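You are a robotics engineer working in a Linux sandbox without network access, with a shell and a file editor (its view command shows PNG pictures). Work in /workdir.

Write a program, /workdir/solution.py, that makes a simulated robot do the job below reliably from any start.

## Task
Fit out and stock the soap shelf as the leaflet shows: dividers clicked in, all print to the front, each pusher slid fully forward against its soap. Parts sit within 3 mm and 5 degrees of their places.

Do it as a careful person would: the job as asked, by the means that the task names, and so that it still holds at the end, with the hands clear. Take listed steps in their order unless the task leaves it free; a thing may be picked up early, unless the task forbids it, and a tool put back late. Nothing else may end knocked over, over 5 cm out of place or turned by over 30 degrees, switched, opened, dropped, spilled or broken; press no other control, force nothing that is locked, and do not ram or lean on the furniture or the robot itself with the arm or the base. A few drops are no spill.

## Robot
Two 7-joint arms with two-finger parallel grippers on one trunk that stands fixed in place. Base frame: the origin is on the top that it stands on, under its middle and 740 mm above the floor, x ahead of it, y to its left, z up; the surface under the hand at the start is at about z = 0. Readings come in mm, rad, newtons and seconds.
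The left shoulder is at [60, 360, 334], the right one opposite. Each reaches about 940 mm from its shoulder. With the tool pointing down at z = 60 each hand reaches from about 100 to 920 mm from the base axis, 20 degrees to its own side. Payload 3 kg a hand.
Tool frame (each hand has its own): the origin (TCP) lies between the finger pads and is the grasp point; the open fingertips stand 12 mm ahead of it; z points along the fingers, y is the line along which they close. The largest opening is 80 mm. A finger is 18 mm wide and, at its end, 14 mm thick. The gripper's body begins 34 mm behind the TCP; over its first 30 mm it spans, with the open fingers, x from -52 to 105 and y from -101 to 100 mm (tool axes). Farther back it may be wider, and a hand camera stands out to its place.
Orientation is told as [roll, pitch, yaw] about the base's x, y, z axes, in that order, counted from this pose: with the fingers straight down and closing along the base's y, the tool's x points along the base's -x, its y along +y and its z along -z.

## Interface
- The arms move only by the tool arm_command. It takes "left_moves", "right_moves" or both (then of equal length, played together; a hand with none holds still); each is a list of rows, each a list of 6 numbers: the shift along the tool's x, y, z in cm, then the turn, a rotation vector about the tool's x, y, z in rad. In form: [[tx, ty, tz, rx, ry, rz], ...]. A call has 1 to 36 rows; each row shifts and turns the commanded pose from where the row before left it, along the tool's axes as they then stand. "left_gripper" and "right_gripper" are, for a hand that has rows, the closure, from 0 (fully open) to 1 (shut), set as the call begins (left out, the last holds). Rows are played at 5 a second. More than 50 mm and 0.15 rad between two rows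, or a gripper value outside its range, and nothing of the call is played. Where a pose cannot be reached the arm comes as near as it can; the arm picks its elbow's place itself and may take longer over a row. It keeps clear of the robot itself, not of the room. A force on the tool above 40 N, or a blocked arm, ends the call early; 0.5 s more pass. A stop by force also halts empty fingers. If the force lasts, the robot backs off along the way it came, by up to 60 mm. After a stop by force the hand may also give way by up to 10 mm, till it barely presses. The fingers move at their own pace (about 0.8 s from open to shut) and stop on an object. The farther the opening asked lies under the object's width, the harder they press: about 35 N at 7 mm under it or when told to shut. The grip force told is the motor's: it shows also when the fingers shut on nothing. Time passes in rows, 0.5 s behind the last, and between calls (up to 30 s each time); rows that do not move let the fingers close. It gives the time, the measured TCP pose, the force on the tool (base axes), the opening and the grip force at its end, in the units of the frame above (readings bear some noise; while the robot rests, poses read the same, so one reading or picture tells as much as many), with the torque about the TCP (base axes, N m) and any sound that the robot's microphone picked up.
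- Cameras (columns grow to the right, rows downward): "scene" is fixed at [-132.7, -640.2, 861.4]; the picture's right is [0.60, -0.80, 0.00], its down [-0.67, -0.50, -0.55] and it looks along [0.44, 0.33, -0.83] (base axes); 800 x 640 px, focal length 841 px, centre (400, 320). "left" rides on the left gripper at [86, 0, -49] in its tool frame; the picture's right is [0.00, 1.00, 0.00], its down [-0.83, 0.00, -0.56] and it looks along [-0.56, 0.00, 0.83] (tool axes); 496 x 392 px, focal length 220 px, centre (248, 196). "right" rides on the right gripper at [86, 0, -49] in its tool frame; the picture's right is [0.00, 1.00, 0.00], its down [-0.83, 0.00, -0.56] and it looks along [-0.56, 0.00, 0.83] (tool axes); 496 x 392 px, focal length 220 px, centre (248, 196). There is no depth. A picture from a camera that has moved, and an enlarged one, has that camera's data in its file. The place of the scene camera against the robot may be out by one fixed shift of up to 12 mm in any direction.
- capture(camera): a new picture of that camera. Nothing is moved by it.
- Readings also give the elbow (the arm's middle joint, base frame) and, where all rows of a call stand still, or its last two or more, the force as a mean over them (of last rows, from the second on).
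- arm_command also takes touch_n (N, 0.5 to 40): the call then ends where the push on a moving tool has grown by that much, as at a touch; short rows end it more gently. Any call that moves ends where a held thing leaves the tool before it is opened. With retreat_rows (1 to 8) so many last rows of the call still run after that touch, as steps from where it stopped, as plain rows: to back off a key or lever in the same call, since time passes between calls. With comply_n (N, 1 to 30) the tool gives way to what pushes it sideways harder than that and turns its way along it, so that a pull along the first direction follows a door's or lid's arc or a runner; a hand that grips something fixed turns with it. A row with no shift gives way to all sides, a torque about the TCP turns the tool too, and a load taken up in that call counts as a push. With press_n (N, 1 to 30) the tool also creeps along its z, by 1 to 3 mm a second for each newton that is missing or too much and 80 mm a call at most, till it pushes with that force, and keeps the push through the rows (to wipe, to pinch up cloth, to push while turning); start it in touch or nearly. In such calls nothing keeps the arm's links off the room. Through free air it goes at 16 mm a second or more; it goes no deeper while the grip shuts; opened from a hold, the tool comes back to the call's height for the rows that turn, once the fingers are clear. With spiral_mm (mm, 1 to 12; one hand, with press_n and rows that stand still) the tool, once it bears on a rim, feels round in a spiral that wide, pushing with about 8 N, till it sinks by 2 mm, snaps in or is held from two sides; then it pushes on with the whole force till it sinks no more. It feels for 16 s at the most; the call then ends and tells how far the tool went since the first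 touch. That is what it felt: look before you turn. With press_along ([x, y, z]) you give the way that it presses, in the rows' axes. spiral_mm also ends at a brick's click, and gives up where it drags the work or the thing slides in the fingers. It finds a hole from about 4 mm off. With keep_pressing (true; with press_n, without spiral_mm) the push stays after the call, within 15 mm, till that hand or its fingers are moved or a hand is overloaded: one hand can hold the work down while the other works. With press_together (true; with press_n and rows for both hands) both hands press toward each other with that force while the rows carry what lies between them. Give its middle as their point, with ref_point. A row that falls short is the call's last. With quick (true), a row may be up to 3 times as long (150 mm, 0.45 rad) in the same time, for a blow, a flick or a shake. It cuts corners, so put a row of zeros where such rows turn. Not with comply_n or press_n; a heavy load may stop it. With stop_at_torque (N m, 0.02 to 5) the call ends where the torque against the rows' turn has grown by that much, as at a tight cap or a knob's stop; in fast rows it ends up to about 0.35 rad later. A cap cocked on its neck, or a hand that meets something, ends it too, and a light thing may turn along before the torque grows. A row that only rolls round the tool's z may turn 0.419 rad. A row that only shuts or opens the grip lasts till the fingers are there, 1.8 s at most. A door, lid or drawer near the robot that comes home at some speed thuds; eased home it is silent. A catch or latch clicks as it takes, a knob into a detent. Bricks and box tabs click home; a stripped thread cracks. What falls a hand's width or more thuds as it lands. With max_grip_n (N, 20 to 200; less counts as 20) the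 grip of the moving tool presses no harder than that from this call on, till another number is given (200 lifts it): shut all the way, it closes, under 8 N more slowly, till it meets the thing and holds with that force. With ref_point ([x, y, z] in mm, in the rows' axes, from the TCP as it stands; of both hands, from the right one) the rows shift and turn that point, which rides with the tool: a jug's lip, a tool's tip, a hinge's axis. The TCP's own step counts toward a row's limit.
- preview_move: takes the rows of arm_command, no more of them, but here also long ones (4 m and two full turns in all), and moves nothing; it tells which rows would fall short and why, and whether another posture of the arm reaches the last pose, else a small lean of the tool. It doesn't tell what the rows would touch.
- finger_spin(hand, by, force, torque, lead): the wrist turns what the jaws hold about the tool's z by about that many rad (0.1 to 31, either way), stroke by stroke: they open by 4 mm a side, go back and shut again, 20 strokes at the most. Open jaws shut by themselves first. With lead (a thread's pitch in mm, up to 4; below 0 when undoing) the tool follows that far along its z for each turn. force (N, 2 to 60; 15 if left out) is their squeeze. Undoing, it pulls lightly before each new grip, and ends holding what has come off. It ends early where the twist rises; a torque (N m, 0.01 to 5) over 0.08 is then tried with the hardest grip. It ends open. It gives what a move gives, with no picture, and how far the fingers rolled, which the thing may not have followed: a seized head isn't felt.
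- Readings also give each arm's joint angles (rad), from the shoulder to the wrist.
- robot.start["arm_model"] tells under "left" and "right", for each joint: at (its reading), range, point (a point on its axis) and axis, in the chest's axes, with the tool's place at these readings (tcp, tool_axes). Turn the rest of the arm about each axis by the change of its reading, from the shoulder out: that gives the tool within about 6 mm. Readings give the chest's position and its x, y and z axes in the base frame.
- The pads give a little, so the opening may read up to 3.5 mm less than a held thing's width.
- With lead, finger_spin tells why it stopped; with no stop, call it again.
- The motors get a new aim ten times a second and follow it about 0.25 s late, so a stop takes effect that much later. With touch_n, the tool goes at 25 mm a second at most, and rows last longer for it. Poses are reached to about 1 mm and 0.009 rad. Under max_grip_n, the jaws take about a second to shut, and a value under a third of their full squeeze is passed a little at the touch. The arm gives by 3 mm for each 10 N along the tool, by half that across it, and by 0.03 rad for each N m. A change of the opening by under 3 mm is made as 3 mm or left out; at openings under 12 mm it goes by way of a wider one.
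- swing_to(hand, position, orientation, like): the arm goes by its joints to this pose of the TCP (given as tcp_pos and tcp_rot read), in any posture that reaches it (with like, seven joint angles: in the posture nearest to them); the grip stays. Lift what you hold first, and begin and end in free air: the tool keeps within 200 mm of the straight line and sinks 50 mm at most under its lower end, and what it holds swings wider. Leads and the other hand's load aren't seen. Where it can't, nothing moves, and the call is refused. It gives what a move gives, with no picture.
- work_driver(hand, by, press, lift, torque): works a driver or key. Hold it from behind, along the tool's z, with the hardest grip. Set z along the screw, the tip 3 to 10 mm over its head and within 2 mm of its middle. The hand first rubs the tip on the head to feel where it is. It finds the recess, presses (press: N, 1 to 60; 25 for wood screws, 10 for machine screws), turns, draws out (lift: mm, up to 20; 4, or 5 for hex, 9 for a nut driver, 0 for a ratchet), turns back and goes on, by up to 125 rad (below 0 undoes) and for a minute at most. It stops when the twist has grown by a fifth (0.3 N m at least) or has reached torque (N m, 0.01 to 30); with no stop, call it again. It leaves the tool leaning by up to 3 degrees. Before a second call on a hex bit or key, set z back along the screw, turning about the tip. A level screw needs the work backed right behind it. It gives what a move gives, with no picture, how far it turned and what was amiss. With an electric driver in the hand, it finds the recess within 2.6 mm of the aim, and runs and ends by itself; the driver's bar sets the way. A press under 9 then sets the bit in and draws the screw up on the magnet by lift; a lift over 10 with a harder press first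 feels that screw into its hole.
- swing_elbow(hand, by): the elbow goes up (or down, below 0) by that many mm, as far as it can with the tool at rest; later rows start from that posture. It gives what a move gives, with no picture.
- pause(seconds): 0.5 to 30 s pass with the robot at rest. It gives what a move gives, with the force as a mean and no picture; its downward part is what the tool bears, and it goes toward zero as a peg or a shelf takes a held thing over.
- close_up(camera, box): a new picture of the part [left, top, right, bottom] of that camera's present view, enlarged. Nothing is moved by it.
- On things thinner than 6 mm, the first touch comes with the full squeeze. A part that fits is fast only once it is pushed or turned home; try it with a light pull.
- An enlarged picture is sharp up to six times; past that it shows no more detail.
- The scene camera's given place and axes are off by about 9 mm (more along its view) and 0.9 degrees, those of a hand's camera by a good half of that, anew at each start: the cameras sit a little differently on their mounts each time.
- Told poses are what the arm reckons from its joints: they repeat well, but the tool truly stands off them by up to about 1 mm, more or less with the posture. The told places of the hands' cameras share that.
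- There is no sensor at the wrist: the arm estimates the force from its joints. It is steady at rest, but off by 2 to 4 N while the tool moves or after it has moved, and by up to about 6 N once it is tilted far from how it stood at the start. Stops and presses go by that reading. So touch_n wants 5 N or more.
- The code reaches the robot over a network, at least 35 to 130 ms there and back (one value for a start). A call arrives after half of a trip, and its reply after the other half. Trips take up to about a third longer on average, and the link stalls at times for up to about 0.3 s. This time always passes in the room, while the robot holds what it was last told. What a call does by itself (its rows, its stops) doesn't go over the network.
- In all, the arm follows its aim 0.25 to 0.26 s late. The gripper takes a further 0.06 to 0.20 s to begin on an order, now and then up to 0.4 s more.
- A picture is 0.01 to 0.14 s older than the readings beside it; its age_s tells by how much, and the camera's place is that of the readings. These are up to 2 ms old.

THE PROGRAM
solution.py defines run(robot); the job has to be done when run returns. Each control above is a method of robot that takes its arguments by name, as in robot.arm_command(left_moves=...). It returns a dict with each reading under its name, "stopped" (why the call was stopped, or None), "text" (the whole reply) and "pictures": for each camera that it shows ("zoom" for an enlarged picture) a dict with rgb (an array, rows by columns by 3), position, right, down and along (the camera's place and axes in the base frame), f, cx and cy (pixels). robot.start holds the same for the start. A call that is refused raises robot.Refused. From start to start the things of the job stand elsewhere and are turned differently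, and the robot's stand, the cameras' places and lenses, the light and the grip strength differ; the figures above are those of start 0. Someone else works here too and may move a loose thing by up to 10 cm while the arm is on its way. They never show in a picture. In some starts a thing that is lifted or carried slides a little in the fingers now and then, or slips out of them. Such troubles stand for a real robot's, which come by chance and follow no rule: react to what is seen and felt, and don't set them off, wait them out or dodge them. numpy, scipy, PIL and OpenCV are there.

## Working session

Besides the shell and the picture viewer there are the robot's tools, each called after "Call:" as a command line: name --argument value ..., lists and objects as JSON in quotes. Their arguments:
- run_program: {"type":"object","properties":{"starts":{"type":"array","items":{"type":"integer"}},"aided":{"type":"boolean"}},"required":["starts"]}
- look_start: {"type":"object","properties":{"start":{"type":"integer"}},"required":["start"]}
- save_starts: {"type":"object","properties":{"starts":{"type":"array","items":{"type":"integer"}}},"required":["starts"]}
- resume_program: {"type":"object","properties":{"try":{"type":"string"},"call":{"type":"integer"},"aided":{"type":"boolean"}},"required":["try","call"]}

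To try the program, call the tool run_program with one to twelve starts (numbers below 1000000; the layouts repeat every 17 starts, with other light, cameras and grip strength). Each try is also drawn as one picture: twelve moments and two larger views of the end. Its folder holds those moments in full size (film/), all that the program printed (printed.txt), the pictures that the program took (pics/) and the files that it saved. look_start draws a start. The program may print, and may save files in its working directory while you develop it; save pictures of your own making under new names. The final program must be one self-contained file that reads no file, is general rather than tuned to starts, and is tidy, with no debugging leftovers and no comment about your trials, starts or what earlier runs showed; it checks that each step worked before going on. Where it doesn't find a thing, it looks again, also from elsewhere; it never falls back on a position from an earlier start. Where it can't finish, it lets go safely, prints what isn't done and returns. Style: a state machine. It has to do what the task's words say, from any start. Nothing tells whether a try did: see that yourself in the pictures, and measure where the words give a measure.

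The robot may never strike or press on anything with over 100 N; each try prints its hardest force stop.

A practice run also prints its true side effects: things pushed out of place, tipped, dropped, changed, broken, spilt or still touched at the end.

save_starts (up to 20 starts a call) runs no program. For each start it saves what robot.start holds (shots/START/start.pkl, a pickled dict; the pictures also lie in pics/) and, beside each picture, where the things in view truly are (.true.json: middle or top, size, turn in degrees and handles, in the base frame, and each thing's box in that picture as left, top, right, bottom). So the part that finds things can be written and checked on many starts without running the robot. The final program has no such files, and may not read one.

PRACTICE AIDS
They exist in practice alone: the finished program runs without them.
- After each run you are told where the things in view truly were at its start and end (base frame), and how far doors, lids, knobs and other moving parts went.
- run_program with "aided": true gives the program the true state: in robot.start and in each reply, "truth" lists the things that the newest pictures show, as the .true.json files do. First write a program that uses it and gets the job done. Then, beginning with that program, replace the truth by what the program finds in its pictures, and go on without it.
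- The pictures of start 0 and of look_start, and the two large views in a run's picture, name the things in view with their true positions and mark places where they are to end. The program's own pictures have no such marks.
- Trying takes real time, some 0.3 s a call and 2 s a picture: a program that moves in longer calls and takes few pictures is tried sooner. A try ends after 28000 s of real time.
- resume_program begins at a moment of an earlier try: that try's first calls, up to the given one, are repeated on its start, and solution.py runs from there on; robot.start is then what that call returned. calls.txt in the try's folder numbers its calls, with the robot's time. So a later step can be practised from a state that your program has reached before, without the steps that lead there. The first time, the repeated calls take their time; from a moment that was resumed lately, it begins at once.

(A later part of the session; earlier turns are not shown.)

```bash
cd /workdir; cat src/70_job.py
```

```text
# ----------------------------------------------------------------------------------- the job

WHOLE_TABLE = (0, 720, -720, 720, 3.0)
SEARCH = ((0, 0), (0, 1.6), (0, -1.6), (1.6, 0), (-1.6, 0), (0, 3.4), (0, -3.4), (3.4, 0), (-3.4, 0))
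MOST_TROUBLES = 30
MOST_LEAN, MOST_TOP_OFFSET = 0.068, 4.0


class Stuck(Exception):
    """The job cannot be finished."""


class Job(Crew):
    """The state machine. Each state is a method that returns the next state."""

    def __init__(self, robot):
        super().__init__(robot)
        self.refused, self.steps = robot.Refused, leaflet_steps()
        self.outlooks, self.views, self.calibrated = list(OUTLOOKS), [], []
        self.wanted, self.barred = [], collections.defaultdict(set)
        self.part = self.place = self.leg = self.busy = None
        self.leaning, self.leans = {}, collections.defaultdict(list)
        self.troubles = self.setbacks = self.inspections = 0

    def run(self, state):
        while state:
            DEV.state(self, state)  # dev
            try:
                state = state()
            except (Trouble, self.refused) as why:
                DEV.log('TROUBLE', why)  # dev
                self.troubles, self.setbacks = self.troubles + 1, self.setbacks + 1
                print(f'{why}; trying again')
                state = self.recover if self.troubles < MOST_TROUBLES else self.give_up
            except Stuck as why:
                DEV.log('STUCK', why)  # dev
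                print(why)
                state = self.give_up

    # ---- finding the things

    def survey(self):
        """Look over the table, each time from new points."""
        if not self.outlooks:
            raise Stuck('not all the things of the job are to be seen')
        if not self.views:
            for arm in self.arms:
                arm.glide(raised(arm.pose, 400 - arm.pose[2, 3]))
        self.views += self.look_over(self.outlooks.pop(0))
        if not all(thing.stands() or self.scene.find(thing, self.views, Ground(*WHOLE_TABLE))
                   for thing in (self.scene.shelf, self.scene.leaflet)):
            return self.survey
        self.unseen = [unseen(0, 740, -700, 700, 165)]
        return self.calibrate

    def calibrate(self):
        """Learn how each camera sits on its hand, from views of the shelf all round."""
        shelf = self.scene.shelf
        middle = apply(shelf.pose, (-15, 0, RAIL_Z))
        for arm in (arm for arm in self.arms if arm not in self.calibrated):
            views = []
            for yaw, lean, distance in ((0, 0, 250), (1.5, 0, 250), (2.8, 0, 250), (0, 25, 380),
                                        (-1.5, 0, 250), (-2.8, 0, 250)):
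                if self.visit(arm, [viewpoint(middle, distance + more, yaw * less, lean)
                                    for less in (1, 0.85) for more in (0, 50)]):
                    views.append(arm.look(shelf.corners(18)))
            self.park(arm)
            if not self.scene.calibrate(arm.camera, views):
                shelf.seat, self.views = None, []
                return self.survey
            self.calibrated.append(arm)
        return self.take_stock

    def take_stock(self):
        scene, ground = self.scene, Ground(*WHOLE_TABLE)
        scene.find(scene.leaflet, self.views, ground)
        if not all([thing.stands() or scene.find(thing, self.views, ground)
                    for thing in (scene.stand, scene.rack, scene.holder, *scene.boxes)]):
            return self.survey
        scene.name_tickets(self.views)
        DEV.scene(self)  # dev
        self.unseen, self.outlooks, self.views = [], None, []
        return self.next_step

    def search(self):
        """Find a part that has fallen or been moved, and see what else has changed there."""
        scene, part = self.scene, self.scene.lost()[0]
        for point, reach in self.likely_spots(part):
            x, y = point[:2]
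            self.unseen = [unseen(x - 150, x + 150, y - 150, y + 150, 150)]
            views = self.look_round(point * (1, 1, 0), 330)
            if scene.hunt(part, views, point, reach):
                middle, corners = part.middle(), part.corners(25)
                scene.review(views, point, reach, part)
                scene.lose(part, part.last_seen[-1])
                if scene.hunt(part, self.look_round(middle, 270, corners), middle, 40):
                    self.unseen, self.barred[part] = [], set()
                    self.note_if_placed(part)
                    return self.next_step
        raise Stuck(f'the {part.name} is not to be found')

    def likely_spots(self, part):
        yield apply(part.last_seen[0], part.shape.middle), 230
        for outlooks in OUTLOOKS[:2]:
            hunt = Hunt(self.look_over(outlooks), part, self.scene.things())
            for seed in hunt.seeds(np.array([200.0, 0, 0]), 700, 3):
                yield seed, 120

    def note_if_placed(self, part):
        """A part that has come to stand in an empty place of its own may stay there."""
        for place in itertools.chain(*self.steps):
            distance, angle = apart(self.scene.shelf.pose @ place.seat, part.pose)
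            if (place.takes(part) and not place.filled() and part.shape is not DIVIDER
                    and len(part.flips) == 1 and distance < 2.5 and angle < 0.07):
                place.fill(part, self.scene.shelf)

    # ---- choosing what to do

    def next_step(self):
        if self.scene.lost():
            return self.search
        for step in self.steps:
            self.wanted = [place for place in step if not place.filled()]
            if self.wanted:
                return self.push if self.wanted[0].shape is PUSHER else self.choose
        return self.inspect

    def planner(self, part, place):
        return Planner(self.arms, self.busy, self.obstacles(part), part,
                       self.scene.shelf.pose @ place.seat, place.rim, self.barred[part])

    def choose(self):
        """Settle on a part, its place, the arm and the grip. What has fallen comes first."""
        free = [part for part in self.scene.parts if part.host is not self.scene.shelf]
        firsts = {place.flavour: place for place in reversed(self.wanted)}.values()
        fallen = [part for part in free if part.last_seen]
        for parts, places in ((fallen, self.wanted), (free, firsts), (free, self.wanted)):
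            planners = [(self.planner(part, place), place)
                        for place, part in itertools.product(places, parts) if place.takes(part)]
            best = np.inf, None, None, None
            for way, good_enough in ((Planner.direct, 0), (Planner.relayed, HAND_OVER_COST + 5)):
                for planner, place in planners:
                    if best[0] > good_enough + 3.5:
                        best = min(best, (*way(planner), planner.part, place), key=lambda plan: plan[0])
            if best[1]:
                _, (self.leg, *_), self.part, self.place = best
                DEV.log('  plan', self.part.name, self.part.pose[:2, 3].round(), self.place.name, 'cost %.1f' % best[0], [(l.arm.side, l.grip.label, l.short, round(l.lift)) for l in best[1]])  # dev
                return self.approach
        if any(self.barred.values()):
            self.barred.clear()
            raise Trouble(f'no grip has served for the {self.wanted[0].name}')
        raise Stuck(f'no grip serves for the {self.wanted[0].name}')

    # ---- taking a part

    def approach(self):
        """Go above the part and see whether it is still where it was."""
        scene, part, (_, arm, grip, opening, _, lift) = self.scene, self.part, self.leg
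        self.busy, planned = arm, part.pose
        self.park(arm.other, planned)
        arm.jaws(opening)
        if not self.go(arm, path_from(planned @ grip.tool, lift)):
            self.barred[part].add(('take', arm, grip.kind))
            return self.choose
        if part.host:
            views = [arm.look(part.host.corners(10))]
            seen = scene.sight(part.host, views, (10, 10, 1, 0, 0, 0.06)) is not None
        else:
            seen = scene.sight_part(part, [arm.look(part.corners(16))], 10, 0.2)
        if not seen:
            raise Trouble(f'the {part.name} is not where it was')
        distance, angle = apart(planned, part.pose)
        return self.choose if distance > 12 or angle > 0.2 else self.grasp

    def grasp(self):
        scene, part, (_, arm, grip, opening, _, lift) = self.scene, self.part, self.leg
        self.barred[part].add(('take', arm, grip.kind))
        arm.move(above(part.pose @ grip.tool, grip.overlap + 14))
        pose = scene.pose_of(part, [arm.look(part.corners(1))], 3, 0.04)
        if pose is None:
            raise Trouble(f'the {part.name} is not where it was')
        take = pose @ grip.tool
        arm.move(above(take, grip.overlap + 5))
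        if grip.pinch:
            arm.glide(above(take, -3), 2, touch_n=7)
        elif arm.glide(take, 5, touch_n=7):
            raise Trouble(f'the fingers met something beside the {part.name}')
        if not self.close_on(arm, grip, pose):
            arm.jaws(opening)
            scene.lose(part)
            raise Trouble(f'the fingers did not close on the {part.name}')
        self.barred[part].clear()
        part.last_seen, start = [pose], arm.pose
        arm.move(above(start, 30), 8)
        arm.move(above(start, lift), 20)
        return self.hold

    def close_on(self, arm, grip, pose):
        """Shut the fingers on the part, and tell whether they have it."""
        arm.jaws(0, grip.force)
        DEV.log('   closed', arm.width, arm.force, step_of(inverse(grip.tool) @ inverse(pose) @ arm.pose))  # dev
        if abs(arm.width - grip.width) > 2.5:
            return False
        self.part.seat, self.part.host = grip.squared(inverse(arm.pose) @ pose), arm
        arm.load, arm.grip, self.busy = self.part, grip, arm
        return True

    # ---- with the part in a hand

    def hold(self):
        """See how the part sits in the hand, and find the way on from there."""
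        arm, part = self.busy, self.part
        self.scene.sight_load(part, [arm.look(part.corners(8))], first=True)
        if len(part.flips) > 1:
            return self.show
        distance, angle = apart(arm.grip.tool, inverse(part.seat))
        grip = arm.grip if distance < 3 and angle < 0.06 else arm.grip.at(part.seat)
        planner = self.planner(part, self.place)
        self.leg = planner.leg('give', arm, grip)
        if self.leg:
            return self.carry
        for passes in PASSES:
            legs = planner.onward(arm, grip, passes)[1]
            if legs:
                self.leg = legs[0]
                self.barred[part].add(('pass', grip.kind, self.leg.grip.kind))
                DEV.log('  onward', [(l.arm.side, l.grip.label, l.short, round(l.lift)) for l in legs])  # dev
                return self.hand_over
        self.set_down(arm)
        raise Trouble(f'the {part.name} cannot be put in as it is held')

    def show(self):
        """Let the other camera see on which side the print is."""
        arm, part = self.busy, self.part
        doubts = len(part.flips)
        face = PRINTS[part.shape][0]
        if self.meet(arm, [face @ viewpoint(np.zeros(3), 170, yaw, 0) for yaw in np.arange(8) * np.pi / 4]):
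            views = [arm.other.look(part.corners(10))]
            self.scene.sight_load(part, views, first=True)
            self.park(arm.other, arm.pose)
        if len(part.flips) == doubts:
            part.flips = part.flips[:1]
        return self.hold

    def hand_over(self):
        """Pass the part to the other hand, which takes it as it has to be put in."""
        giver, part, (_, taker, grip, *_) = self.busy, self.part, self.leg
        taker.jaws(grip.wide)
        if not self.meet(giver, [grip.tool]):
            return self.hold
        pose = part.pose
        for back, shift in ((60, 8), (grip.overlap + 8, 3)):
            pose = self.scene.pose_in_air(part, pose, [taker.look(part.corners(8))], shift)
            taker.move(behind(pose @ grip.tool, back), 15)
        if taker.glide(pose @ grip.tool, 5, touch_n=7):
            raise Trouble(f'the {taker.side} hand met something beside the {part.name}')
        if not self.close_on(taker, grip, pose):
            taker.jaws(grip.wide)
            raise Trouble(f'the {taker.side} hand did not close on the {part.name}')
        giver.load = None
        giver.jaws(giver.grip.loose)
        giver.glide(behind(giver.pose, 90), 15)
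        self.park(giver, taker.pose)
        return self.hold

    def set_down(self, arm):
        """Lower the load onto a free spot of the table, and let go of it."""
        part, ground = arm.load, Ground(180, 560, -560, 560, 40.0)
        spots = ground.xy[ground.clear_of(blocks_of(self.obstacles()), part.shape.high.max() / 2 + 70, 5)]
        for x, y in sorted(spots, key=lambda spot: np.linalg.norm(spot - arm.pose[:2, 3]))[:12]:
            tool = frame(x, y, 0, yaw_of(arm.pose @ FINGERS_DOWN)) @ FINGERS_DOWN
            tool = raised(tool, -min(part.shape.foot(tool @ part.seat), -12))
            self.park(arm.other, tool)
            if self.go(arm, path_from(tool, SAFE_Z)):
                arm.move(raised(tool, 15))
                break
        arm.glide(raised(arm.pose, -5 - part.shape.foot(part.pose)), 5, touch_n=7)
        self.scene.lose(part)
        arm.load = None
        arm.jaws(arm.grip.wide)

    # ---- putting it into the shelf

    def carry(self):
        arm, part = self.busy, self.part
        goal = self.scene.shelf.pose @ self.place.seat
        self.park(arm.other, goal)
        if self.go(arm, path_from(goal @ inverse(part.seat), self.leg.lift)):
            return self.insert
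        self.barred[part].add(('give', arm, self.leg.grip.kind))
        return self.hold

    def shelf_seen(self, views, spread):
        """The shelf's pose as these pictures have it; after a setback, else as the look round had it."""
        pose = self.scene.sight(self.scene.shelf, views, spread)
        if pose is None and not self.setbacks:
            raise Trouble('the shelf is not where it was')
        return self.scene.shelf.pose if pose is None else pose

    def insert(self):
        """Line the part up over its place and feel it in, trying a little to each side if need be."""
        arm, part, place, short = self.busy, self.part, self.place, self.leg.short
        depth = place.rim - place.seat[2, 3]
        goal = self.shelf_seen([arm.look(self.scene.shelf.corners(0))],
                               (8, 8, 2, 0.005, 0.005, 0.03)) @ place.seat
        views = [arm.look(part.corners(8))]
        if part.shape is SIGN or self.setbacks and arm.grip.width < 10:
            views += self.look_across(arm)
        self.scene.sight_load(part, views, first=len(views) > 1)
        arm.move(goal @ frame(z=depth + 10) @ inverse(part.seat), 15)
        views = [arm.look(), arm.look(part.corners(8))]
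        goal = self.shelf_seen(views, (2, 2, 2, 0.005, 0.005, 0.01)) @ place.seat
        self.scene.sight_load(part, views[1:])

        def height():
            return (inverse(goal) @ part.pose)[2, 3]

        def sink(by, pace, **options):
            return arm.glide(raised(arm.pose, -by), pace, **options)

        enough, arm.snapped = max(short + 1, depth - 5), False
        for dx, dy in SEARCH:
            for over in (5, 3, 1.5):
                arm.glide(goal @ frame(dx, dy, depth + over) @ inverse(part.seat), 3, touch_n=10)
            sink(height() - (short or -6), 4 if part.shape is BOX else 2, touch_n=7)
            DEV.log('   touched', part.name, (dx, dy), (inverse(goal) @ part.pose)[:3, 3], depth)  # dev
            if height() > enough and part.shape is not BOX:
                sink(7, 1, touch_n=20 if part.shape is DIVIDER else 13, comply_n=1)
                DEV.log('   complied', (inverse(goal) @ part.pose)[:3, 3])  # dev
            if -4 < height() < enough:
                break
            arm.glide(raised(arm.pose, max(8, depth + 5 - height())), 4)
            self.scene.sight_load(part, [arm.look(part.corners(8))])
        else:
            if self.setbacks:
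                self.barred[part].add(('give', arm, self.leg.grip.kind))
            raise Trouble(f'the {part.name} did not go in')
        if part.shape is DIVIDER:
            for force in (27, 36):
                if not arm.snapped:
                    sink(height() + force / 2, 1.5, touch_n=force)
            if not arm.snapped and height() > 1.5:
                raise Trouble('the divider did not click in')
        elif height() > short + 1:
            sink(height() - (short or -3), 2, touch_n=10)
        DEV.log('   seated', (inverse(goal) @ part.pose)[:3, 3], DEV.text[:40])  # dev
        if part.shape is STOP:     # with its foot at the rear of the slot it cannot fall against the soap
            arm.glide(goal @ frame(1.2) @ inverse(goal) @ arm.pose)
        return self.release

    def release(self):
        arm, part, scene = self.busy, self.part, self.scene
        arm.load, part.last_seen = None, []
        self.place.fill(part, scene.shelf)
        arm.jaws(self.leg.opening)
        start = arm.pose
        arm.move(above(start, 30), 10)
        arm.glide(above(start, self.leg.lift - 10))
        if part.shape is not DIVIDER and scene.gone(part, [arm.look(part.corners(5))]):
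            scene.lose(part)
            raise Trouble(f'the {part.name} does not stand in its place')
        self.setbacks = 0
        return self.next_step

    # ---- with the shut fingers

    def reach_in(self, ways, opening=0):
        """Bring a hand to the top of the easiest way: each is a cost, a path out and a tool pose.

        Gives the arm and that pose, or nothing twice.
        """
        things, options = self.obstacles(), []
        for arm, (cost, path, tool) in itertools.product(self.arms, ways):
            space = Space(arm, things, arm.balls(opening), arm.other.rest_for(path[0]))
            cost += space.postures(path)[1].min(initial=np.inf) + crowding(things, path[0])
            if np.isfinite(cost):
                options.append((cost + 0.4 * (arm is not self.busy), arm, path, tool))
        for _, arm, path, tool in sorted(options, key=lambda option: option[0])[:6]:
            self.busy = arm
            self.park(arm.other, path[0])
            arm.jaws(opening)
            if self.go(arm, path):
                return arm, tool
        return None, None

    def push(self):
        """Slide a pusher forward with the shut fingers until its soap stands at the front."""
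        scene, place = self.scene, self.wanted[0]
        pusher = next(pusher for pusher in scene.pushers if place.takes(pusher))
        ways = []
        for yaw in (0, np.pi):
            behind_it = frame(PUSHER.high[0] + 9, 0, 77 - RUNNER_Z, yaw) @ FINGERS_DOWN
            start, end = pusher.pose @ frame(5) @ behind_it, scene.shelf.pose @ place.seat @ behind_it
            path = [between(end, start, share) for share in (0, 0.33, 0.66)] + path_from(start, 65)
            ways.append((0, path, behind_it))
        arm, behind_it = self.reach_in(ways)
        if not arm:
            raise Trouble(f'there is no way to the {pusher.name}')
        shelf = self.shelf_seen([arm.look()], (8, 8, 2, 0.005, 0.005, 0.03))
        start = shelf @ pusher.seat @ frame(5) @ behind_it
        arm.move(raised(start, 20))
        if arm.glide(start, 5, touch_n=7):
            raise Trouble(f'the fingers met something behind the {pusher.name}')
        end = shelf @ place.seat @ frame(-3) @ behind_it
        for _ in range(6):
            stopped = arm.glide(end, 4, touch_n=6)
            DEV.log('   pushed', (inverse(shelf @ place.seat @ behind_it) @ arm.pose)[:3, 3], arm.force)  # dev
            if not stopped or apart(arm.pose, end)[0] < 6:
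                break
        reached = arm.pose
        arm.glide(shelf @ frame(4) @ inverse(shelf) @ arm.pose)
        arm.glide(raised(arm.pose, 70))
        for box in scene.contents(scene.shelf):
            if box.shape is BOX and box.flavour == place.flavour:
                box.seat[0, 3] = LANE_FRONT + (16 if box.seat[0, 3] < -30 else 48)
        place.fill(pusher, scene.shelf)
        shelf = self.shelf_seen([arm.look()], (8, 8, 2, 0.005, 0.005, 0.03))
        left = (inverse(shelf @ place.seat) @ reached @ inverse(behind_it))[0, 3]
        DEV.log('   pusher left', left)  # dev
        if left > 2:
            pusher.seat = frame(left) @ place.seat
            raise Trouble(f'the {pusher.name} is not fully forward')
        return self.next_step

    # ---- the end, and troubles

    def inspect(self):
        """Look at the finished shelf from all sides."""
        middle, self.leaning = self.scene.shelf.middle(), {}
        self.scene.review(self.look_round(middle, 380, self.scene.shelf.corners(50)), middle, 150)
        if not self.scene.lost():
            return self.gauge
        self.inspections += 1
        return self.next_step if self.inspections < 5 else self.finish

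    def gauge(self):
        """See from straight above how the plates stand in their loose slots."""
        scene, shelf = self.scene, self.scene.shelf
        self.leaning = {}
        for shapes, x, z in (((SIGN,), SIGN_X, 130), ((STOP, TICKET), TICKET_X, STRIP_Z)):
            plates = [part for part in scene.contents(shelf) if part.shape in shapes]
            arm = self.hover(apply(shelf.pose, (x, 0, z)), yaw_of(shelf.pose))
            seen = self.shelf_seen([arm.look(np.concatenate([part.corners(15) for part in plates]))],
                                   (4, 4, 2, 0.005, 0.005, 0.02))
            for part in plates:
                lean = scene.lean_of(part, seen, [arm.look(part.corners(10))])
                if abs(lean) > min(MOST_LEAN, MOST_TOP_OFFSET / part.shape.height):
                    self.leaning[part] = lean
        return self.straighten

    def hover(self, point, yaw):
        """Bring a camera straight over a point, and give its arm."""
        poses = [viewpoint(point, distance, yaw + quarter * np.pi / 2, 20 * (1 - quarter % 2))
                 for distance in (200, 260) for quarter in (1, -1, 0, 2)]
        for arm in sorted(self.arms, key=lambda arm: arm is not self.busy):
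            self.park(arm.other, frame(*point))
            if self.visit(arm, poses):
                self.busy = arm
                return arm
        raise Trouble('there is no way to look down on the shelf')

    def straighten(self):
        """Set the plates that lean upright, the sign last. Each try learns from those before it."""
        parts = [part for part in self.leaning if len(self.leans[part]) < 8]
        for part in [part for part in parts if part.shape is not SIGN] or parts:
            sides, side = self.leans[part], np.sign(self.leaning[part])
            sides.append(side)
            if part.shape is SIGN:
                self.rock(part, 1.2 - 0.7 * sum(sides[1:]))
            else:
                outcomes = [after for before, after in zip(sides, sides[1:]) if before == side]
                self.tip_back(part, side, 0.6 * side * sum(outcomes))
        return self.gauge if parts else self.finish

    def rock(self, sign, rest):
        """Tip the sign forward between open fingers, which sets its foot against the slot's rear wall,
        and then back until its top is so far behind the slot's middle."""
        tools = [frame(0, 0, SIGN.height, yaw) @ FINGERS_DOWN for yaw in (np.pi / 2, -np.pi / 2)]
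        arm, tool = self.reach_in([(0, path_from(sign.pose @ tool, 75), tool) for tool in tools], 34)
        if arm:
            arm.move(raised(sign.pose @ tool, 20))
            if not arm.glide(sign.pose @ tool, 4, touch_n=7):
                slack = (arm.width - 3) / 2
                for top in (-9 - slack, slack - 3):
                    arm.glide(sign.pose @ frame(top) @ tool, 2, touch_n=7)
                arm.ease(sign.pose @ frame(slack + rest) @ tool)
                arm.glide(sign.pose @ tool, 3)
            arm.move(raised(arm.pose, 70), 10)

    def tip_back(self, part, side, past):
        """Push the top of a plate with the side of the shut fingers, to so far past its slot's middle."""
        shelf, ways, below_top, aside = self.scene.shelf.pose, [], 5 * (side < 0), frame(8 * side)
        for lean, roll, yaw in itertools.product((0.1, 0.2, 0.3, 0.4), (0, 0.25, -0.25), (0, np.pi)):
            end = (part.seat @ frame(-side * past, 0, part.shape.height - below_top, 0, -lean, roll)
                   @ frame(9 * side, 0, 7 + below_top, yaw) @ FINGERS_DOWN)
            path = [shelf @ end, *path_from(shelf @ aside @ end, 75)]
            if min(hand_room(self.obstacles(part), pose, 0, (0, 20, 45)) for pose in path[:2]) > 2:
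                ways.append((3 * lean + 3 * abs(roll), path, end))
        arm, end = self.reach_in(ways)
        if arm:
            start, end = shelf @ aside @ end, shelf @ end
            arm.move(raised(start, 12))
            if not arm.glide(start, 4, touch_n=7):
                arm.ease(end)
                DEV.log('   nudged', part.name, side, arm.pose[:3, 3], step_of(end)[3:])  # dev
                arm.glide(between(start, end, 0.3), 1)
            arm.move(raised(arm.pose, 70), 10)

    def recover(self):
        """Get clear, see how things stand where the trouble was, and go on from there."""
        for arm in self.arms:
            if arm.load and arm.width < 0.4 * arm.grip.width:
                self.scene.lose(arm.load, *arm.load.last_seen)
                arm.load = None
        self.back_off()
        if self.outlooks is not None:
            return self.survey
        if not self.scene.lost():
            point = self.busy.pose[:3, 3] * (1, 1, 0)
            self.scene.review(self.look_round(point, 330), point, 230)
        return self.hold if self.busy.load else self.next_step

    def give_up(self):
        """Let go safely of what is held."""
        try:
            for arm in self.arms:
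                if arm.load:
                    self.set_down(arm)
            self.back_off()
        except (Trouble, self.refused) as why:
            print(why)
        return self.finish

    def finish(self):
        try:
            for arm in self.arms:
                self.park(arm)
        except (Trouble, self.refused) as why:
            print(why)
        missing = [place.name for place in itertools.chain(*self.steps) if not place.filled()]
        missing += [f'{part.name} (it leans)' for part in self.leaning]
        print('Not done: ' + ', '.join(missing) if missing else 'The shelf is fitted out and stocked.')
```

```bash
cd /workdir; cat src/60_scene.py src/68_crew.py
```

```text
# ------------------------------------------------------------------------ what stands where

FACING_ROBOT = np.radians(np.arange(-60, 61, 2))
ANY_WAY = np.radians(np.arange(-90, 90, 10))
STORED_LOOKS = {DIVIDER: ('ridge', (56,)), STOP: ('dark', (22, 34, 46)),
                TICKET: ('flavour', (22, 33)), SIGN: ('red', (112, 130, 150))}


class Scene:
    """All that is known of the things on the table, and how they are found in pictures."""

    def __init__(self):
        self.shelf = Thing('shelf', SHELF, None)
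        self.leaflet = Thing('leaflet', LEAFLET, None)
        self.rack = Thing('rack', RACK, None)
        self.holder = Thing('holder', HOLDER, None)
        self.stand = Thing('stand', STAND, None)
        self.pushers = [Thing(f'{f} pusher', PUSHER, frame(PUSHER_HOME, y, RUNNER_Z), self.shelf, f)
                        for f, y in LANE_Y.items()]
        self.boxes = [Thing(f'{f} soap', BOX, None, None, f) for f in FLAVOURS * 2]
        self.parts = self.boxes + [Thing('sign', SIGN, frame(z=STORED_Z), self.stand)]
        self.parts += [Thing('divider', DIVIDER, frame(0, y, STORED_Z), self.rack)
                       for y in (-54, -18, 18, 54)]
        self.parts += [Thing('front stop', STOP, frame(x, 0, STORED_Z), self.holder)
                       for x in (20, 60, 100)]
        self.parts += [Thing('ticket', TICKET, frame(x, 0, STORED_Z), self.holder)
                       for x in (-100, -60, -20)]
        self.fixtures = [Thing('post', POST, frame()), Thing('boom', BOOM, frame(z=105, pitch=-0.227)),
                         Thing('wall', Shape([(0, 50, -900, 900, 0, 900)], spacing=500), frame(740))]
        self.fixtures += [Thing('arm base', ARM_BASE, frame(60, y)) for y in (360, -360)]

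    def things(self, *without):
        """The things whose place is known and that no hand holds."""
        every = [self.shelf, self.leaflet, self.rack, self.holder, self.stand]
        every += self.fixtures + self.pushers + self.parts
        return [t for t in every if t not in without and t.host not in without and t.stands()]

    def contents(self, host):
        return [part for part in self.parts if part.host is host]

    def near(self, pose, *without):
        """Blocks of the things that may hide something at this pose."""
        held = [part for part in self.parts if part.held() and part not in without]
        return blocks_of(t for t in self.things(*without) + held
                         if np.linalg.norm(t.pose[:2, 3] - pose[:2, 3]) < 350)

    def vacant(self, ground, *without):
        """The cells of the ground that other things do not take up."""
        taken = [(t.pose, t.shape.bounds + (0, 0, 0, 0, -50, 50)) for t in self.things(*without)
                 if t.host is None and t.name not in ('post', 'boom', 'leaflet')]
        if self.leaflet.stands():
            taken.append((self.leaflet.pose @ inverse(LEAFLET_SEAT), (0, 400, -210, 210, 0, 50)))
        return ground.clear_of(taken, 8)

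    def best_fit(self, views, shape, spots, spread, blocks_without, least):
        fits = [(score, Fit(views, shape, pose, spread, self.near(pose, *blocks_without)))
                for score, pose in spots]
        DEV.log('   candidates', [(round(float(s), 2), round(float(f.support), 2), f.pose[:2, 3].round()) for s, f in fits])  # dev
        fits = [(score + fit.support, fit) for score, fit in fits
                if score > least and fit.support > 0.5]
        return max(fits, key=lambda entry: entry[0])[1].pose if fits else None

    def find_shelf(self, views, ground):
        strip = ground.column(views, 'green', [STRIP_Z]), [(-124.5, -108.5, -112, 112)]
        score, pose = ground.spots([strip], 12, FACING_ROBOT, 1, 60)[0]
        fits = [Fit([view], SHELF, pose, (20, 25, 9, 0.02, 0.02, 0.06),
                    blocks_of(self.pushers + self.contents(self.shelf)) if self.shelf.stands() else [])
                for view in views]
        fit = max(fits, key=lambda fit: fit.support * min(fit.visible, 400))
        DEV.log('   shelf', round(score, 2), round(fit.support, 2), fit.visible)  # dev
        if score > 0.2 and fit.support > 0.7 and fit.visible > 120:
            return on_table(fit.pose)
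        return None

    def find_leaflet(self, views, ground):
        behind = ground.xy[..., 0] > self.shelf.pose[0, 3] + 100
        foot = ground.column(views, 'whole white', [8]), [(0, 20, -210, 210)]
        spots = ground.spots([foot], 24, FACING_ROBOT[15:-15], 4, 60, behind)
        return self.best_fit(views, LEAFLET, [(s, pose @ LEAFLET_SEAT) for s, pose in spots],
                             (10, 35, 4, 0, 0.02, 0.04), [self.leaflet], 0.3)

    def find_holder(self, holder, views, ground):
        """The rack, the holder or the stand, by the parts that are still in it."""
        contents, footprints = self.contents(holder), []
        for shape, (cue, heights) in STORED_LOOKS.items():
            top = np.add(max(shape.blocks, key=lambda block: block[5])[:4], (-1, 1, -1, 1))
            tops = [top + part.seat[:2, 3].repeat(2) for part in contents if part.shape is shape]
            if tops:
                footprints.append((ground.column(views, cue, heights), tops))
        spots = ground.spots(footprints, 14, FACING_ROBOT, 3, 15, self.vacant(ground, holder))
        along = {RACK: (20, 6), HOLDER: (6, 10), STAND: (6, 25)}[holder.shape]
        return self.best_fit(views, Group(contents), spots, (*along, 0, 0, 0, 0.06), [holder], 0.15)

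    def find_box(self, box, views, ground):
        column = ground.column(views, 'whole ' + box.flavour, (10, 44, 80))
        spots = ground.spots([(column, [BOX.bounds[:4]])], 10, ANY_WAY, 2, 25,
                             self.vacant(ground, box))
        return self.best_fit(views, BOX, spots, (7, 7, 0, 0, 0, 0.3), [box], 0.3)

    def find(self, thing, views, ground):
        """Look for a thing that stands on the table, and note its pose if it is there."""
        if thing.shape is BOX:
            pose = self.find_box(thing, views, ground)
        elif thing in (self.rack, self.holder, self.stand):
            pose = self.find_holder(thing, views, ground)
        else:
            pose = (self.find_shelf if thing is self.shelf else self.find_leaflet)(views, ground)
        DEV.found(thing, pose)  # dev
        if pose is not None:
            thing.put(pose, None)
            if thing.shape is BOX:
                thing.flips = BOX.flips(Z)
                self.orient(thing, views)
        return pose is not None

    def orient(self, part, views):
        """Of the poses that look alike in outline, keep those that the print allows."""
        if len(part.flips) > 1:
            blocks = self.near(part.pose, part)
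            scores = np.array([read_print(views, part, part.pose @ flip, blocks)
                               for flip in part.flips])
            order = np.argsort(-np.nan_to_num(scores, nan=0.3), kind='stable')
            if scores[order[0]] > 0.45 and not scores[order[1]] > scores[order[0]] - 0.18:
                order = order[:1]
            elif np.isnan(scores).any():
                order = [k for k in order if not scores[k] < 0.3]
            DEV.log('   orient', part.name, scores, order)  # dev
            first = part.flips[order[0]]
            part.seat = part.seat @ first
            part.flips = [inverse(first) @ part.flips[k] for k in order]

    def lose(self, part, *also_at):
        part.last_seen = [part.pose, *also_at]
        part.seat = part.host = None

    def lost(self):
        return [part for part in self.parts if part.seat is None]

    def hunt(self, part, views, around, reach):
        """Look for a part in any attitude, and note its pose if it is there."""
        pose = Hunt(views, part, self.things(part)).run(around, reach, part.last_seen)
        if pose is None:
            return False
        pose = part.shape.levelled(pose)
        part.put(pose, None)
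        flips = part.shape.flips(*((Z,) if part.shape in (DIVIDER, SIGN) else (X, Y, Z)))
        flips.sort(key=lambda flip: -np.trace((pose @ flip)[:3, :3].T @ part.last_seen[-1][:3, :3]))
        part.seat = pose @ flips[0]
        part.flips = [inverse(flips[0]) @ flip for flip in flips[:4 if part.shape in PRINTS else 1]]
        self.orient(part, views)
        DEV.found(part, part.pose)  # dev
        return True

    def sight(self, host, views, spread):
        """Correct the pose of the shelf or of a holder, and give it as seen; None if it isn't there.

        A shelf whose own edges are hidden is known by its dividers, or else taken to be unmoved.
        """
        contents, blocks = self.contents(host), self.near(host.pose, host)
        if host is self.shelf:
            blocks += blocks_of(self.pushers + contents)
            dividers = [part for part in contents if part.shape is DIVIDER]
            fit = steady_fit(views, SHELF, host.pose, spread, blocks)
            if fit.visible < 150 and dividers:
                fit = steady_fit(views, Group(dividers), host.pose, spread, blocks + blocks_of([host]))
            if fit.visible < 100:
                DEV.log('   shelf hidden')  # dev
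                return host.pose
        else:
            group = Group(contents + [Thing('stand', STAND, frame())] * (host is self.stand))
            fit = Fit(views, group, host.pose, spread, blocks + blocks_of([host]))
        DEV.fit(host.name, fit)  # dev
        if fit.support < 0.6:
            return None
        host.seat = on_table(fit.pose)
        return fit.pose

    def pose_of(self, part, views, shift, turn_by):
        """The pose near the known one at which a resting part is seen; None if it isn't there."""
        vertical = abs(part.pose[2, :3])
        spread = np.r_[shift + (1 - shift) * vertical, 0.03 + (turn_by - 0.03) * vertical]
        fit = Fit(views, part.shape, part.pose, spread, self.near(part.pose, part), part.shape.middle)
        DEV.fit('resting ' + part.name, fit)  # dev
        return part.shape.levelled(fit.pose) if fit.support > 0.5 else None

    def sight_part(self, part, views, shift, turn_by):
        """Correct the pose of a part that rests by itself, and tell whether it is there."""
        pose = self.pose_of(part, views, shift, turn_by)
        if pose is not None:
            part.put(pose, None)
            self.orient(part, views)
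        return pose is not None

    def pose_in_air(self, part, guess, views, shift):
        """The pose of a held part as the other hand's camera sees it."""
        fit = Fit(views, part.shape, guess, np.repeat((shift, shift / 50), 3),
                  self.near(guess, part), part.shape.middle)
        DEV.fit('offered ' + part.name, fit)  # dev
        if fit.support < 0.5:
            raise Trouble(f'the {part.name} is not seen in the hand')
        return fit.pose

    def sight_load(self, part, views, first=False):
        """Correct the seat of a part in the hand, between whose fingers it may have slid.

        A plate seen edge-on tells less, and the sign, whose ends are then out of sight, nothing.
        """
        closing, flat_side = abs(part.seat[1, :3]), part.pose[:3, np.argmin(part.shape.high)]
        plain = part.shape is BOX or any(abs(unit(view.pose[:3, 3] - part.middle()) @ flat_side) > 0.3
                                         for view in views)
        if part.shape is SIGN and not plain:
            return
        still, slid = (Fit(views, part.shape, part.pose,
                           np.r_[0.7 + shift * (1 - closing), 0.015 + tilt * closing],
                           self.near(part.pose, part), inverse(part.seat)[:3, 3])
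                       for shift, tilt in ((1.5, 0), (12, 0.3)))
        DEV.held(part)  # dev
        DEV.fit('held ' + part.name, still)  # dev
        if slid.support > still.support + 0.05 or still.support < 0.6: DEV.fit('wide ' + part.name, slid)  # dev
        if slid.support > max(0.75, still.support + (0.1 if plain else 0.2)):
            DEV.log('   SLID')  # dev
            part.put(slid.pose, part.host)
        elif first and (plain or part.shape is not DIVIDER) and still.support > 0.7:
            part.put(still.pose, part.host)
        self.orient(part, views)

    def calibrate(self, camera, views):
        """Settle a camera's seat and the shelf's pose on views of it; tell whether they were enough."""
        spread = np.array([28, 28, 28, 0.03, 0.03, 0.04])
        for share, least in ((1, 0.6), (0.3, 0.7), (0.1, 0.8), (0.1, 0.8)):
            fits = [Fit([view], SHELF, self.shelf.pose, spread * share, blocks_of(self.pushers))
                    for view in views]
            DEV.log('  supports', [round(float(f.support), 2) for f in fits])  # dev
            marks = [mark for fit in fits if fit.support > least for mark in fit.marks]
            if len(marks) < 3:
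                return False
            self.shelf.seat = calibrate(camera, self.shelf.pose, marks)
        DEV.log('calibrated', step_of(inverse(camera.drawn) @ camera.mount) * (1, 1, 1, 1e3, 1e3, 1e3), step_of(self.shelf.pose))  # dev
        return True

    def gone(self, part, views):
        """Whether the pictures show the place where a part should be, but not the part."""
        fit = Fit(views, part.shape, part.pose, (4, 4, 2, 0.06, 0.06, 0.08),
                  self.near(part.pose, part), part.shape.middle)
        DEV.fit('review ' + part.name, fit, len(views) == 1 or fit.support < 0.5)  # dev
        return fit.visible > 0.3 * len(part.shape.points) and fit.support < 0.5

    def lean_of(self, part, shelf, views):
        """By what angle the top of a plate stands behind the middle of its slot; 0 if not seen."""
        seated, top = shelf @ part.seat, part.shape.height * Z
        fit = Fit(views, part.shape, seated, (0.5, 1.5, 0.7, 0.005, 0.2, 0.01),
                  self.near(seated, part), (0, 0, 10))
        lean = apply(inverse(seated) @ fit.pose, top)[0] / part.shape.height
        DEV.fit('lean ' + part.name, fit)  # dev
        DEV.log('   LEAN', part.name, '%.1f' % np.degrees(lean), 'true', (DEV.true_of(part) or {}).get('tilt'))  # dev
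        return lean if fit.support > 0.5 else 0.0

    def review(self, views, around, reach, just_found=None):
        """Bring the things near a point up to date. Parts that have left their pose become lost."""
        def within(thing):
            return np.linalg.norm(thing.pose[:2, 3] - around[:2]) < reach

        for host in filter(within, (self.shelf, self.rack, self.holder, self.stand)):
            if host is self.shelf or self.contents(host):
                if self.sight(host, views, (10, 10, 1, 0, 0, 0.08)) is None:
                    x, y = host.pose[:2, 3]
                    self.find(host, views, Ground(x - 300, x + 300, y - 300, y + 300, 3.0))
        loose = [part for part in self.parts if part.stands() and part is not just_found
                 and (part.shape, part.host) != (DIVIDER, self.shelf)]
        for part in [part for part in loose if within(part) and self.gone(part, views)]:
            self.lose(part)

    def name_tickets(self, views):
        """Give each ticket in the holder the flavour whose colour it shows."""
        tickets = [part for part in self.contents(self.holder) if part.shape is TICKET]
        face = np.mgrid[-1.6:2:3.2, -24:25:4, 16:33:4].reshape(3, -1).T
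        share = np.zeros((len(tickets), len(FLAVOURS)))
        for (k, ticket), view in itertools.product(enumerate(tickets), views):
            pixels, seen = view.sees(apply(ticket.pose, face), self.near(ticket.pose))
            share[k] += [sample(view.cue(flavour), pixels)[seen].sum() for flavour in FLAVOURS]
        best = max(itertools.permutations(range(3)), key=lambda order: share[range(3), order].sum())
        DEV.log('   tickets', share.round(), best)  # dev
        for ticket, k in zip(tickets, best):
            ticket.flavour, ticket.name = FLAVOURS[k], FLAVOURS[k] + ' ticket'


# ------------------------------------------------------------------------ both arms together

OUTLOOKS = (((430, 390, 0.6), (430, 100, 0.6)), ((400, 480, 0.2), (330, 200, 0.15)),
            ((260, 330, -0.1), (540, 20, 0.75)))


class Crew:
    """The two arms among the things: how they get about, meet and look round."""

    def __init__(self, robot):
        self.arms = left, right = Arm(robot, 'left'), Arm(robot, 'right')
        left.other, right.other = right, left
        self.scene = Scene()
        self.unseen = [unseen(0, 440, -700, 700, 165), unseen(440, 740, -700, 700, 275)]

    def obstacles(self, *without):
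        return self.scene.things(*without) + self.unseen

    def go(self, arm, path):
        """Bring the tool to the end of a path, in a posture from which rows can follow it back."""
        things = self.obstacles()
        postures, costs = Space(arm, things, arm.balls()).postures(path)
        costs = costs + 0.4 * np.linalg.norm(postures - arm.q, axis=1)
        for _ in range(4):
            if np.isfinite(costs).any():
                q = postures[costs.argmin()]
                if arm.travel(things, q, path[-1]) and (len(path) == 1 or arm.can_follow(path[-2::-1])):
                    return True
                costs[abs(postures - q).max(1) < 0.3] = np.inf
        return False

    def park(self, arm, busy_at=frame(400)):
        """Send an arm to rest; after the other one, should that be in its way."""
        def rests(one):
            q = one.rest_for(busy_at)
            return abs(one.q - q).max() < 0.2 or one.travel(self.obstacles(), q, one.chain.tool_pose(q))

        if not (rests(arm) or rests(arm.other) and rests(arm)):
            raise Trouble(f'the {arm.side} arm finds no way to its rest')

    def visit(self, arm, poses):
        """Go to the first of these poses that the arm reaches with ease."""
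        space = Space(arm, self.obstacles(), arm.balls())
        return any((space.postures([pose])[1] < 2.5).any() and self.go(arm, [pose]) for pose in poses)

    def back_off(self):
        """Take the hands apart if they are together, and up if they are among the things."""
        for arm in sorted(self.arms, key=lambda arm: arm.load is not None):
            if not arm.load and apart(arm.pose, arm.other.pose)[0] < 190:
                arm.glide(behind(arm.pose, 90), 15)
            from_body = min(((arm.pose[:3, 3] - one.chain.shoulder) * (1, 1, 0) for one in self.arms),
                            key=np.linalg.norm)
            for aside in (0, 5, 8, 15):
                missing = SAFE_Z - Space(arm, self.obstacles(), arm.balls()).lowest(arm.q[None])[0]
                if missing > 15:
                    arm.glide(frame(*aside * unit(from_body)) @ arm.pose, touch_n=7)
                    arm.glide(above(arm.pose, min(30, missing)), 8)
                    arm.glide(raised(arm.pose, max(0, missing - 30)), 20)

    def meet(self, giver, tools):
        """Hold the load out, and bring the other hand behind one of these tool poses on it."""
        for q, pose, tool in meetings(giver, tools, self.obstacles())[:4]:
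            self.park(giver.other, pose)
            if (giver.travel(self.obstacles(), q, pose)
                    and self.go(giver.other, path_from(giver.load.pose @ tool, 110, behind))):
                return True
        return False

    def look_over(self, outlooks):
        """Views of the whole table."""
        views = []
        for arm in sorted(self.arms, key=lambda arm: -arm.outward * arm.pose[1, 3]):
            self.park(arm)
        for arm in (arm for arm in self.arms if not arm.load):
            for x, y, pitch in outlooks:
                if self.go(arm, [frame(x, y * arm.outward, 480, pitch=pitch) @ FINGERS_DOWN]):
                    views += arm.look_widely()
            if arm.camera.table is None:
                arm.look().learn_table()
            self.park(arm)
        return views

    def look_across(self, arm):
        """A view, if one can be had, of the flat side of a held plate from the other hand."""
        bearing = np.arctan2(arm.pose[1, 1], arm.pose[0, 1])
        poses = [viewpoint(arm.load.middle(), distance, bearing + swerve + side, lean)
                 for lean in (-35, -20) for swerve in (0.5, -0.5, 0, 0.9, -0.9)
                 for side in (0, np.pi) for distance in (300, 380)]
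        if not self.visit(arm.other, poses):
            return []
        view = arm.other.look(arm.load.corners(12))
        self.park(arm.other, arm.pose)
        return [view]

    def look_round(self, point, distance, corners=None):
        """Views of a point from all sides, whole or enlarged to some corners."""
        views, yaws = [], [2.4, 0.8, -0.8, -2.4]
        for arm in sorted(self.arms, key=lambda arm: -arm.outward * point[1]):
            if not arm.load and len(views) < 3:
                self.park(arm.other, frame(*point))
                for yaw in sorted(yaws, key=lambda yaw: yaw * np.sign(yaw_of(arm.pose @ FINGERS_DOWN)),
                                  reverse=True):
                    poses = [viewpoint(point, distance + more, yaw + swerve, lean)
                             for lean in (-15, 0, 20) for more in (0, 70) for swerve in (0, 0.4, -0.4)]
                    if self.visit(arm, poses):
                        views.append(arm.look(corners))
                        yaws.remove(yaw)
        DEV.views('round%04d' % DEV.count, views)  # dev
        return views
```

```bash
cd /workdir; grep -nE "^==|plan|touched|complied|seated|TROUBLE|SLID|STUCK|closed|onward" runs/038_start5/log.txt | tail -90 | cut -c1-200
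```

```text
553:   touched rose soap (0, 0) [-0.77 -0.61  1.49] 48.0
555:   seated [-0.94 -0.61  1.49] stopped in row 3 (left hand): the force 
556:== release  call 538 t=779 real=369
560:== next_step  call 542 t=785 real=371
561:== choose  call 542 t=785 real=371
562:  plan lemon soap [295. 432.] second lemon soap cost 5.6 [('right', 'Z/X o17 l12 a0', 0, 125), ('right', 'Z/X o17 l12 a0', 0, 109)]
563:== approach  call 542 t=785 real=380
567:== grasp  call 554 t=810 real=387
572:   closed 31.8 [ 0.8 -1.1  0.5] [-0.21 -0.01 -0.93  0.   -0.    0.  ]
575:== hold  call 561 t=822 real=391
578:== carry  call 562 t=822 real=392
579:== insert  call 565 t=826 real=395
591:   touched lemon soap (0, 0) [ 0.24 -0.43  1.24] 48.0
593:   seated [ 0.04 -0.43  1.24] stopped in row 5 (right hand): the force
594:== release  call 575 t=838 real=402
598:== next_step  call 579 t=844 real=404
599:== choose  call 579 t=844 real=404
600:  plan ocean soap [216. 405.] second ocean soap cost 5.4 [('right', 'Z/x o17 l-36 a14', 0, 125), ('right', 'Z/x o17 l-36 a14', 0, 109)]
601:== approach  call 579 t=844 real=406
603:== grasp  call 585 t=853 real=408
608:   closed 31.8 [ 0.5  0.8 -1.2] [-0.04 -0.79  0.16 -0.    0.   -0.  ]
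611:== hold  call 592 t=865 real=413
614:== carry  call 593 t=865 real=413
616:== insert  call 597 t=871 real=416
628:   touched ocean soap (0, 0) [0.26 0.68 1.38] 48.0
630:   seated [ 0.48 -0.28  1.44] stopped in row 5 (right hand): the force
631:== release  call 607 t=883 real=424
635:== next_step  call 611 t=888 real=426
636:== push  call 611 t=888 real=426
646:== next_step  call 622 t=906 real=432
647:== push  call 622 t=906 real=432
657:== next_step  call 632 t=920 real=437
658:== push  call 632 t=920 real=437
668:== next_step  call 645 t=940 real=445
669:== choose  call 645 t=940 real=445
670:  plan ocean ticket [ 212. -229.] ocean ticket cost 4.3 [('left', 'Z/y o5 l5 a0', 0, 121), ('left', 'Z/y o5 l5 a0', 0, 113)]
671:== approach  call 645 t=940 real=459
675:== grasp  call 653 t=966 real=465
680:   closed 51.0 [-1.8 -1.2 -0.3] [ 0.01 -0.36  0.3   0.    0.   -0.  ]
683:== hold  call 660 t=978 real=471
686:== carry  call 661 t=978 real=471
689:== insert  call 664 t=983 real=474
702:   touched ocean ticket (0, 0) [-0.45 -0.58  1.1 ] 11.0
704:   seated [-0.35 -0.68  1.1 ] stopped in row 4 (left hand): the force 
705:== release  call 674 t=995 real=482
709:TROUBLE the ocean ticket does not stand in its place
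711:== recover  call 678 t=1001 real=485
712:== next_step  call 678 t=1001 real=485
713:== search  call 678 t=1001 real=485
746:== next_step  call 711 t=1051 real=515
747:== choose  call 711 t=1051 real=515
748:  plan ocean ticket [234.  83.] ocean ticket cost 1.8 [('right', 'Z/Y o13 l-10 a0', 0, 113), ('right', 'Z/Y o13 l-10 a0', 0, 113)]
749:== approach  call 711 t=1051 real=515
754:== grasp  call 718 t=1065 real=520
759:   closed 51.3 [ 0.5 -1.7 -1.2] [-0.57  0.43  0.26  0.   -0.   -0.  ]
762:== hold  call 725 t=1078 real=527
765:== carry  call 726 t=1078 real=527
766:== insert  call 729 t=1081 real=529
778:   touched ocean ticket (0, 0) [ 0.41 -0.31  1.59] 11.0
780:   seated [0.41 0.09 1.59] stopped in row 4 (right hand): the force
781:== release  call 739 t=1092 real=537
785:== next_step  call 743 t=1097 real=540
786:== choose  call 743 t=1097 real=540
787:  plan rose ticket [ 252. -230.] rose ticket cost 5.3 [('right', 'Z/y o13 l10 a0', 0, 121), ('right', 'Z/y o13 l10 a0', 2, 113)]
788:== approach  call 743 t=1097 real=549
792:== grasp  call 749 t=1113 real=553
797:   closed 51.3 [ 0.6 -1.4 -0.6] [ 0.19 -0.15 -0.16  0.    0.01 -0.  ]
800:== hold  call 756 t=1124 real=559
803:== carry  call 757 t=1124 real=560
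809:== insert  call 767 t=1137 real=568
818:   SLID
823:   touched rose ticket (0, 0) [-0.36  0.06  6.32] 11.0
825:   complied [ 0.14 -0.03  6.32]
834:   touched rose ticket (0, 1.6) [0.45 2.39 6.15] 11.0
836:   complied [0.36 2.61 6.07]
845:   touched rose ticket (0, -1.6) [ 0.32 -2.05  6.31] 11.0
847:   complied [ 0.22 -1.65  6.31]
856:   touched rose ticket (1.6, 0) [0.61 0.01 6.11] 11.0
858:   complied [-0.19 -1.5   5.92]
860:   seated [-0.26 -1.73  6.03] stopped in row 4 (right hand): the force
861:== release  call 799 t=1179 real=597
865:TROUBLE the rose ticket does not stand in its place
867:== recover  call 803 t=1185 real=599
868:== next_step  call 803 t=1185 real=599
869:== search  call 803 t=1185 real=599
895:== next_step  call 837 t=1238 real=624
896:== choose  call 837 t=1238 real=624
897:STUCK no grip serves for the rose ticket
899:== give_up  call 837 t=1238 real=639
900:== finish  call 837 t=1238 real=639
```

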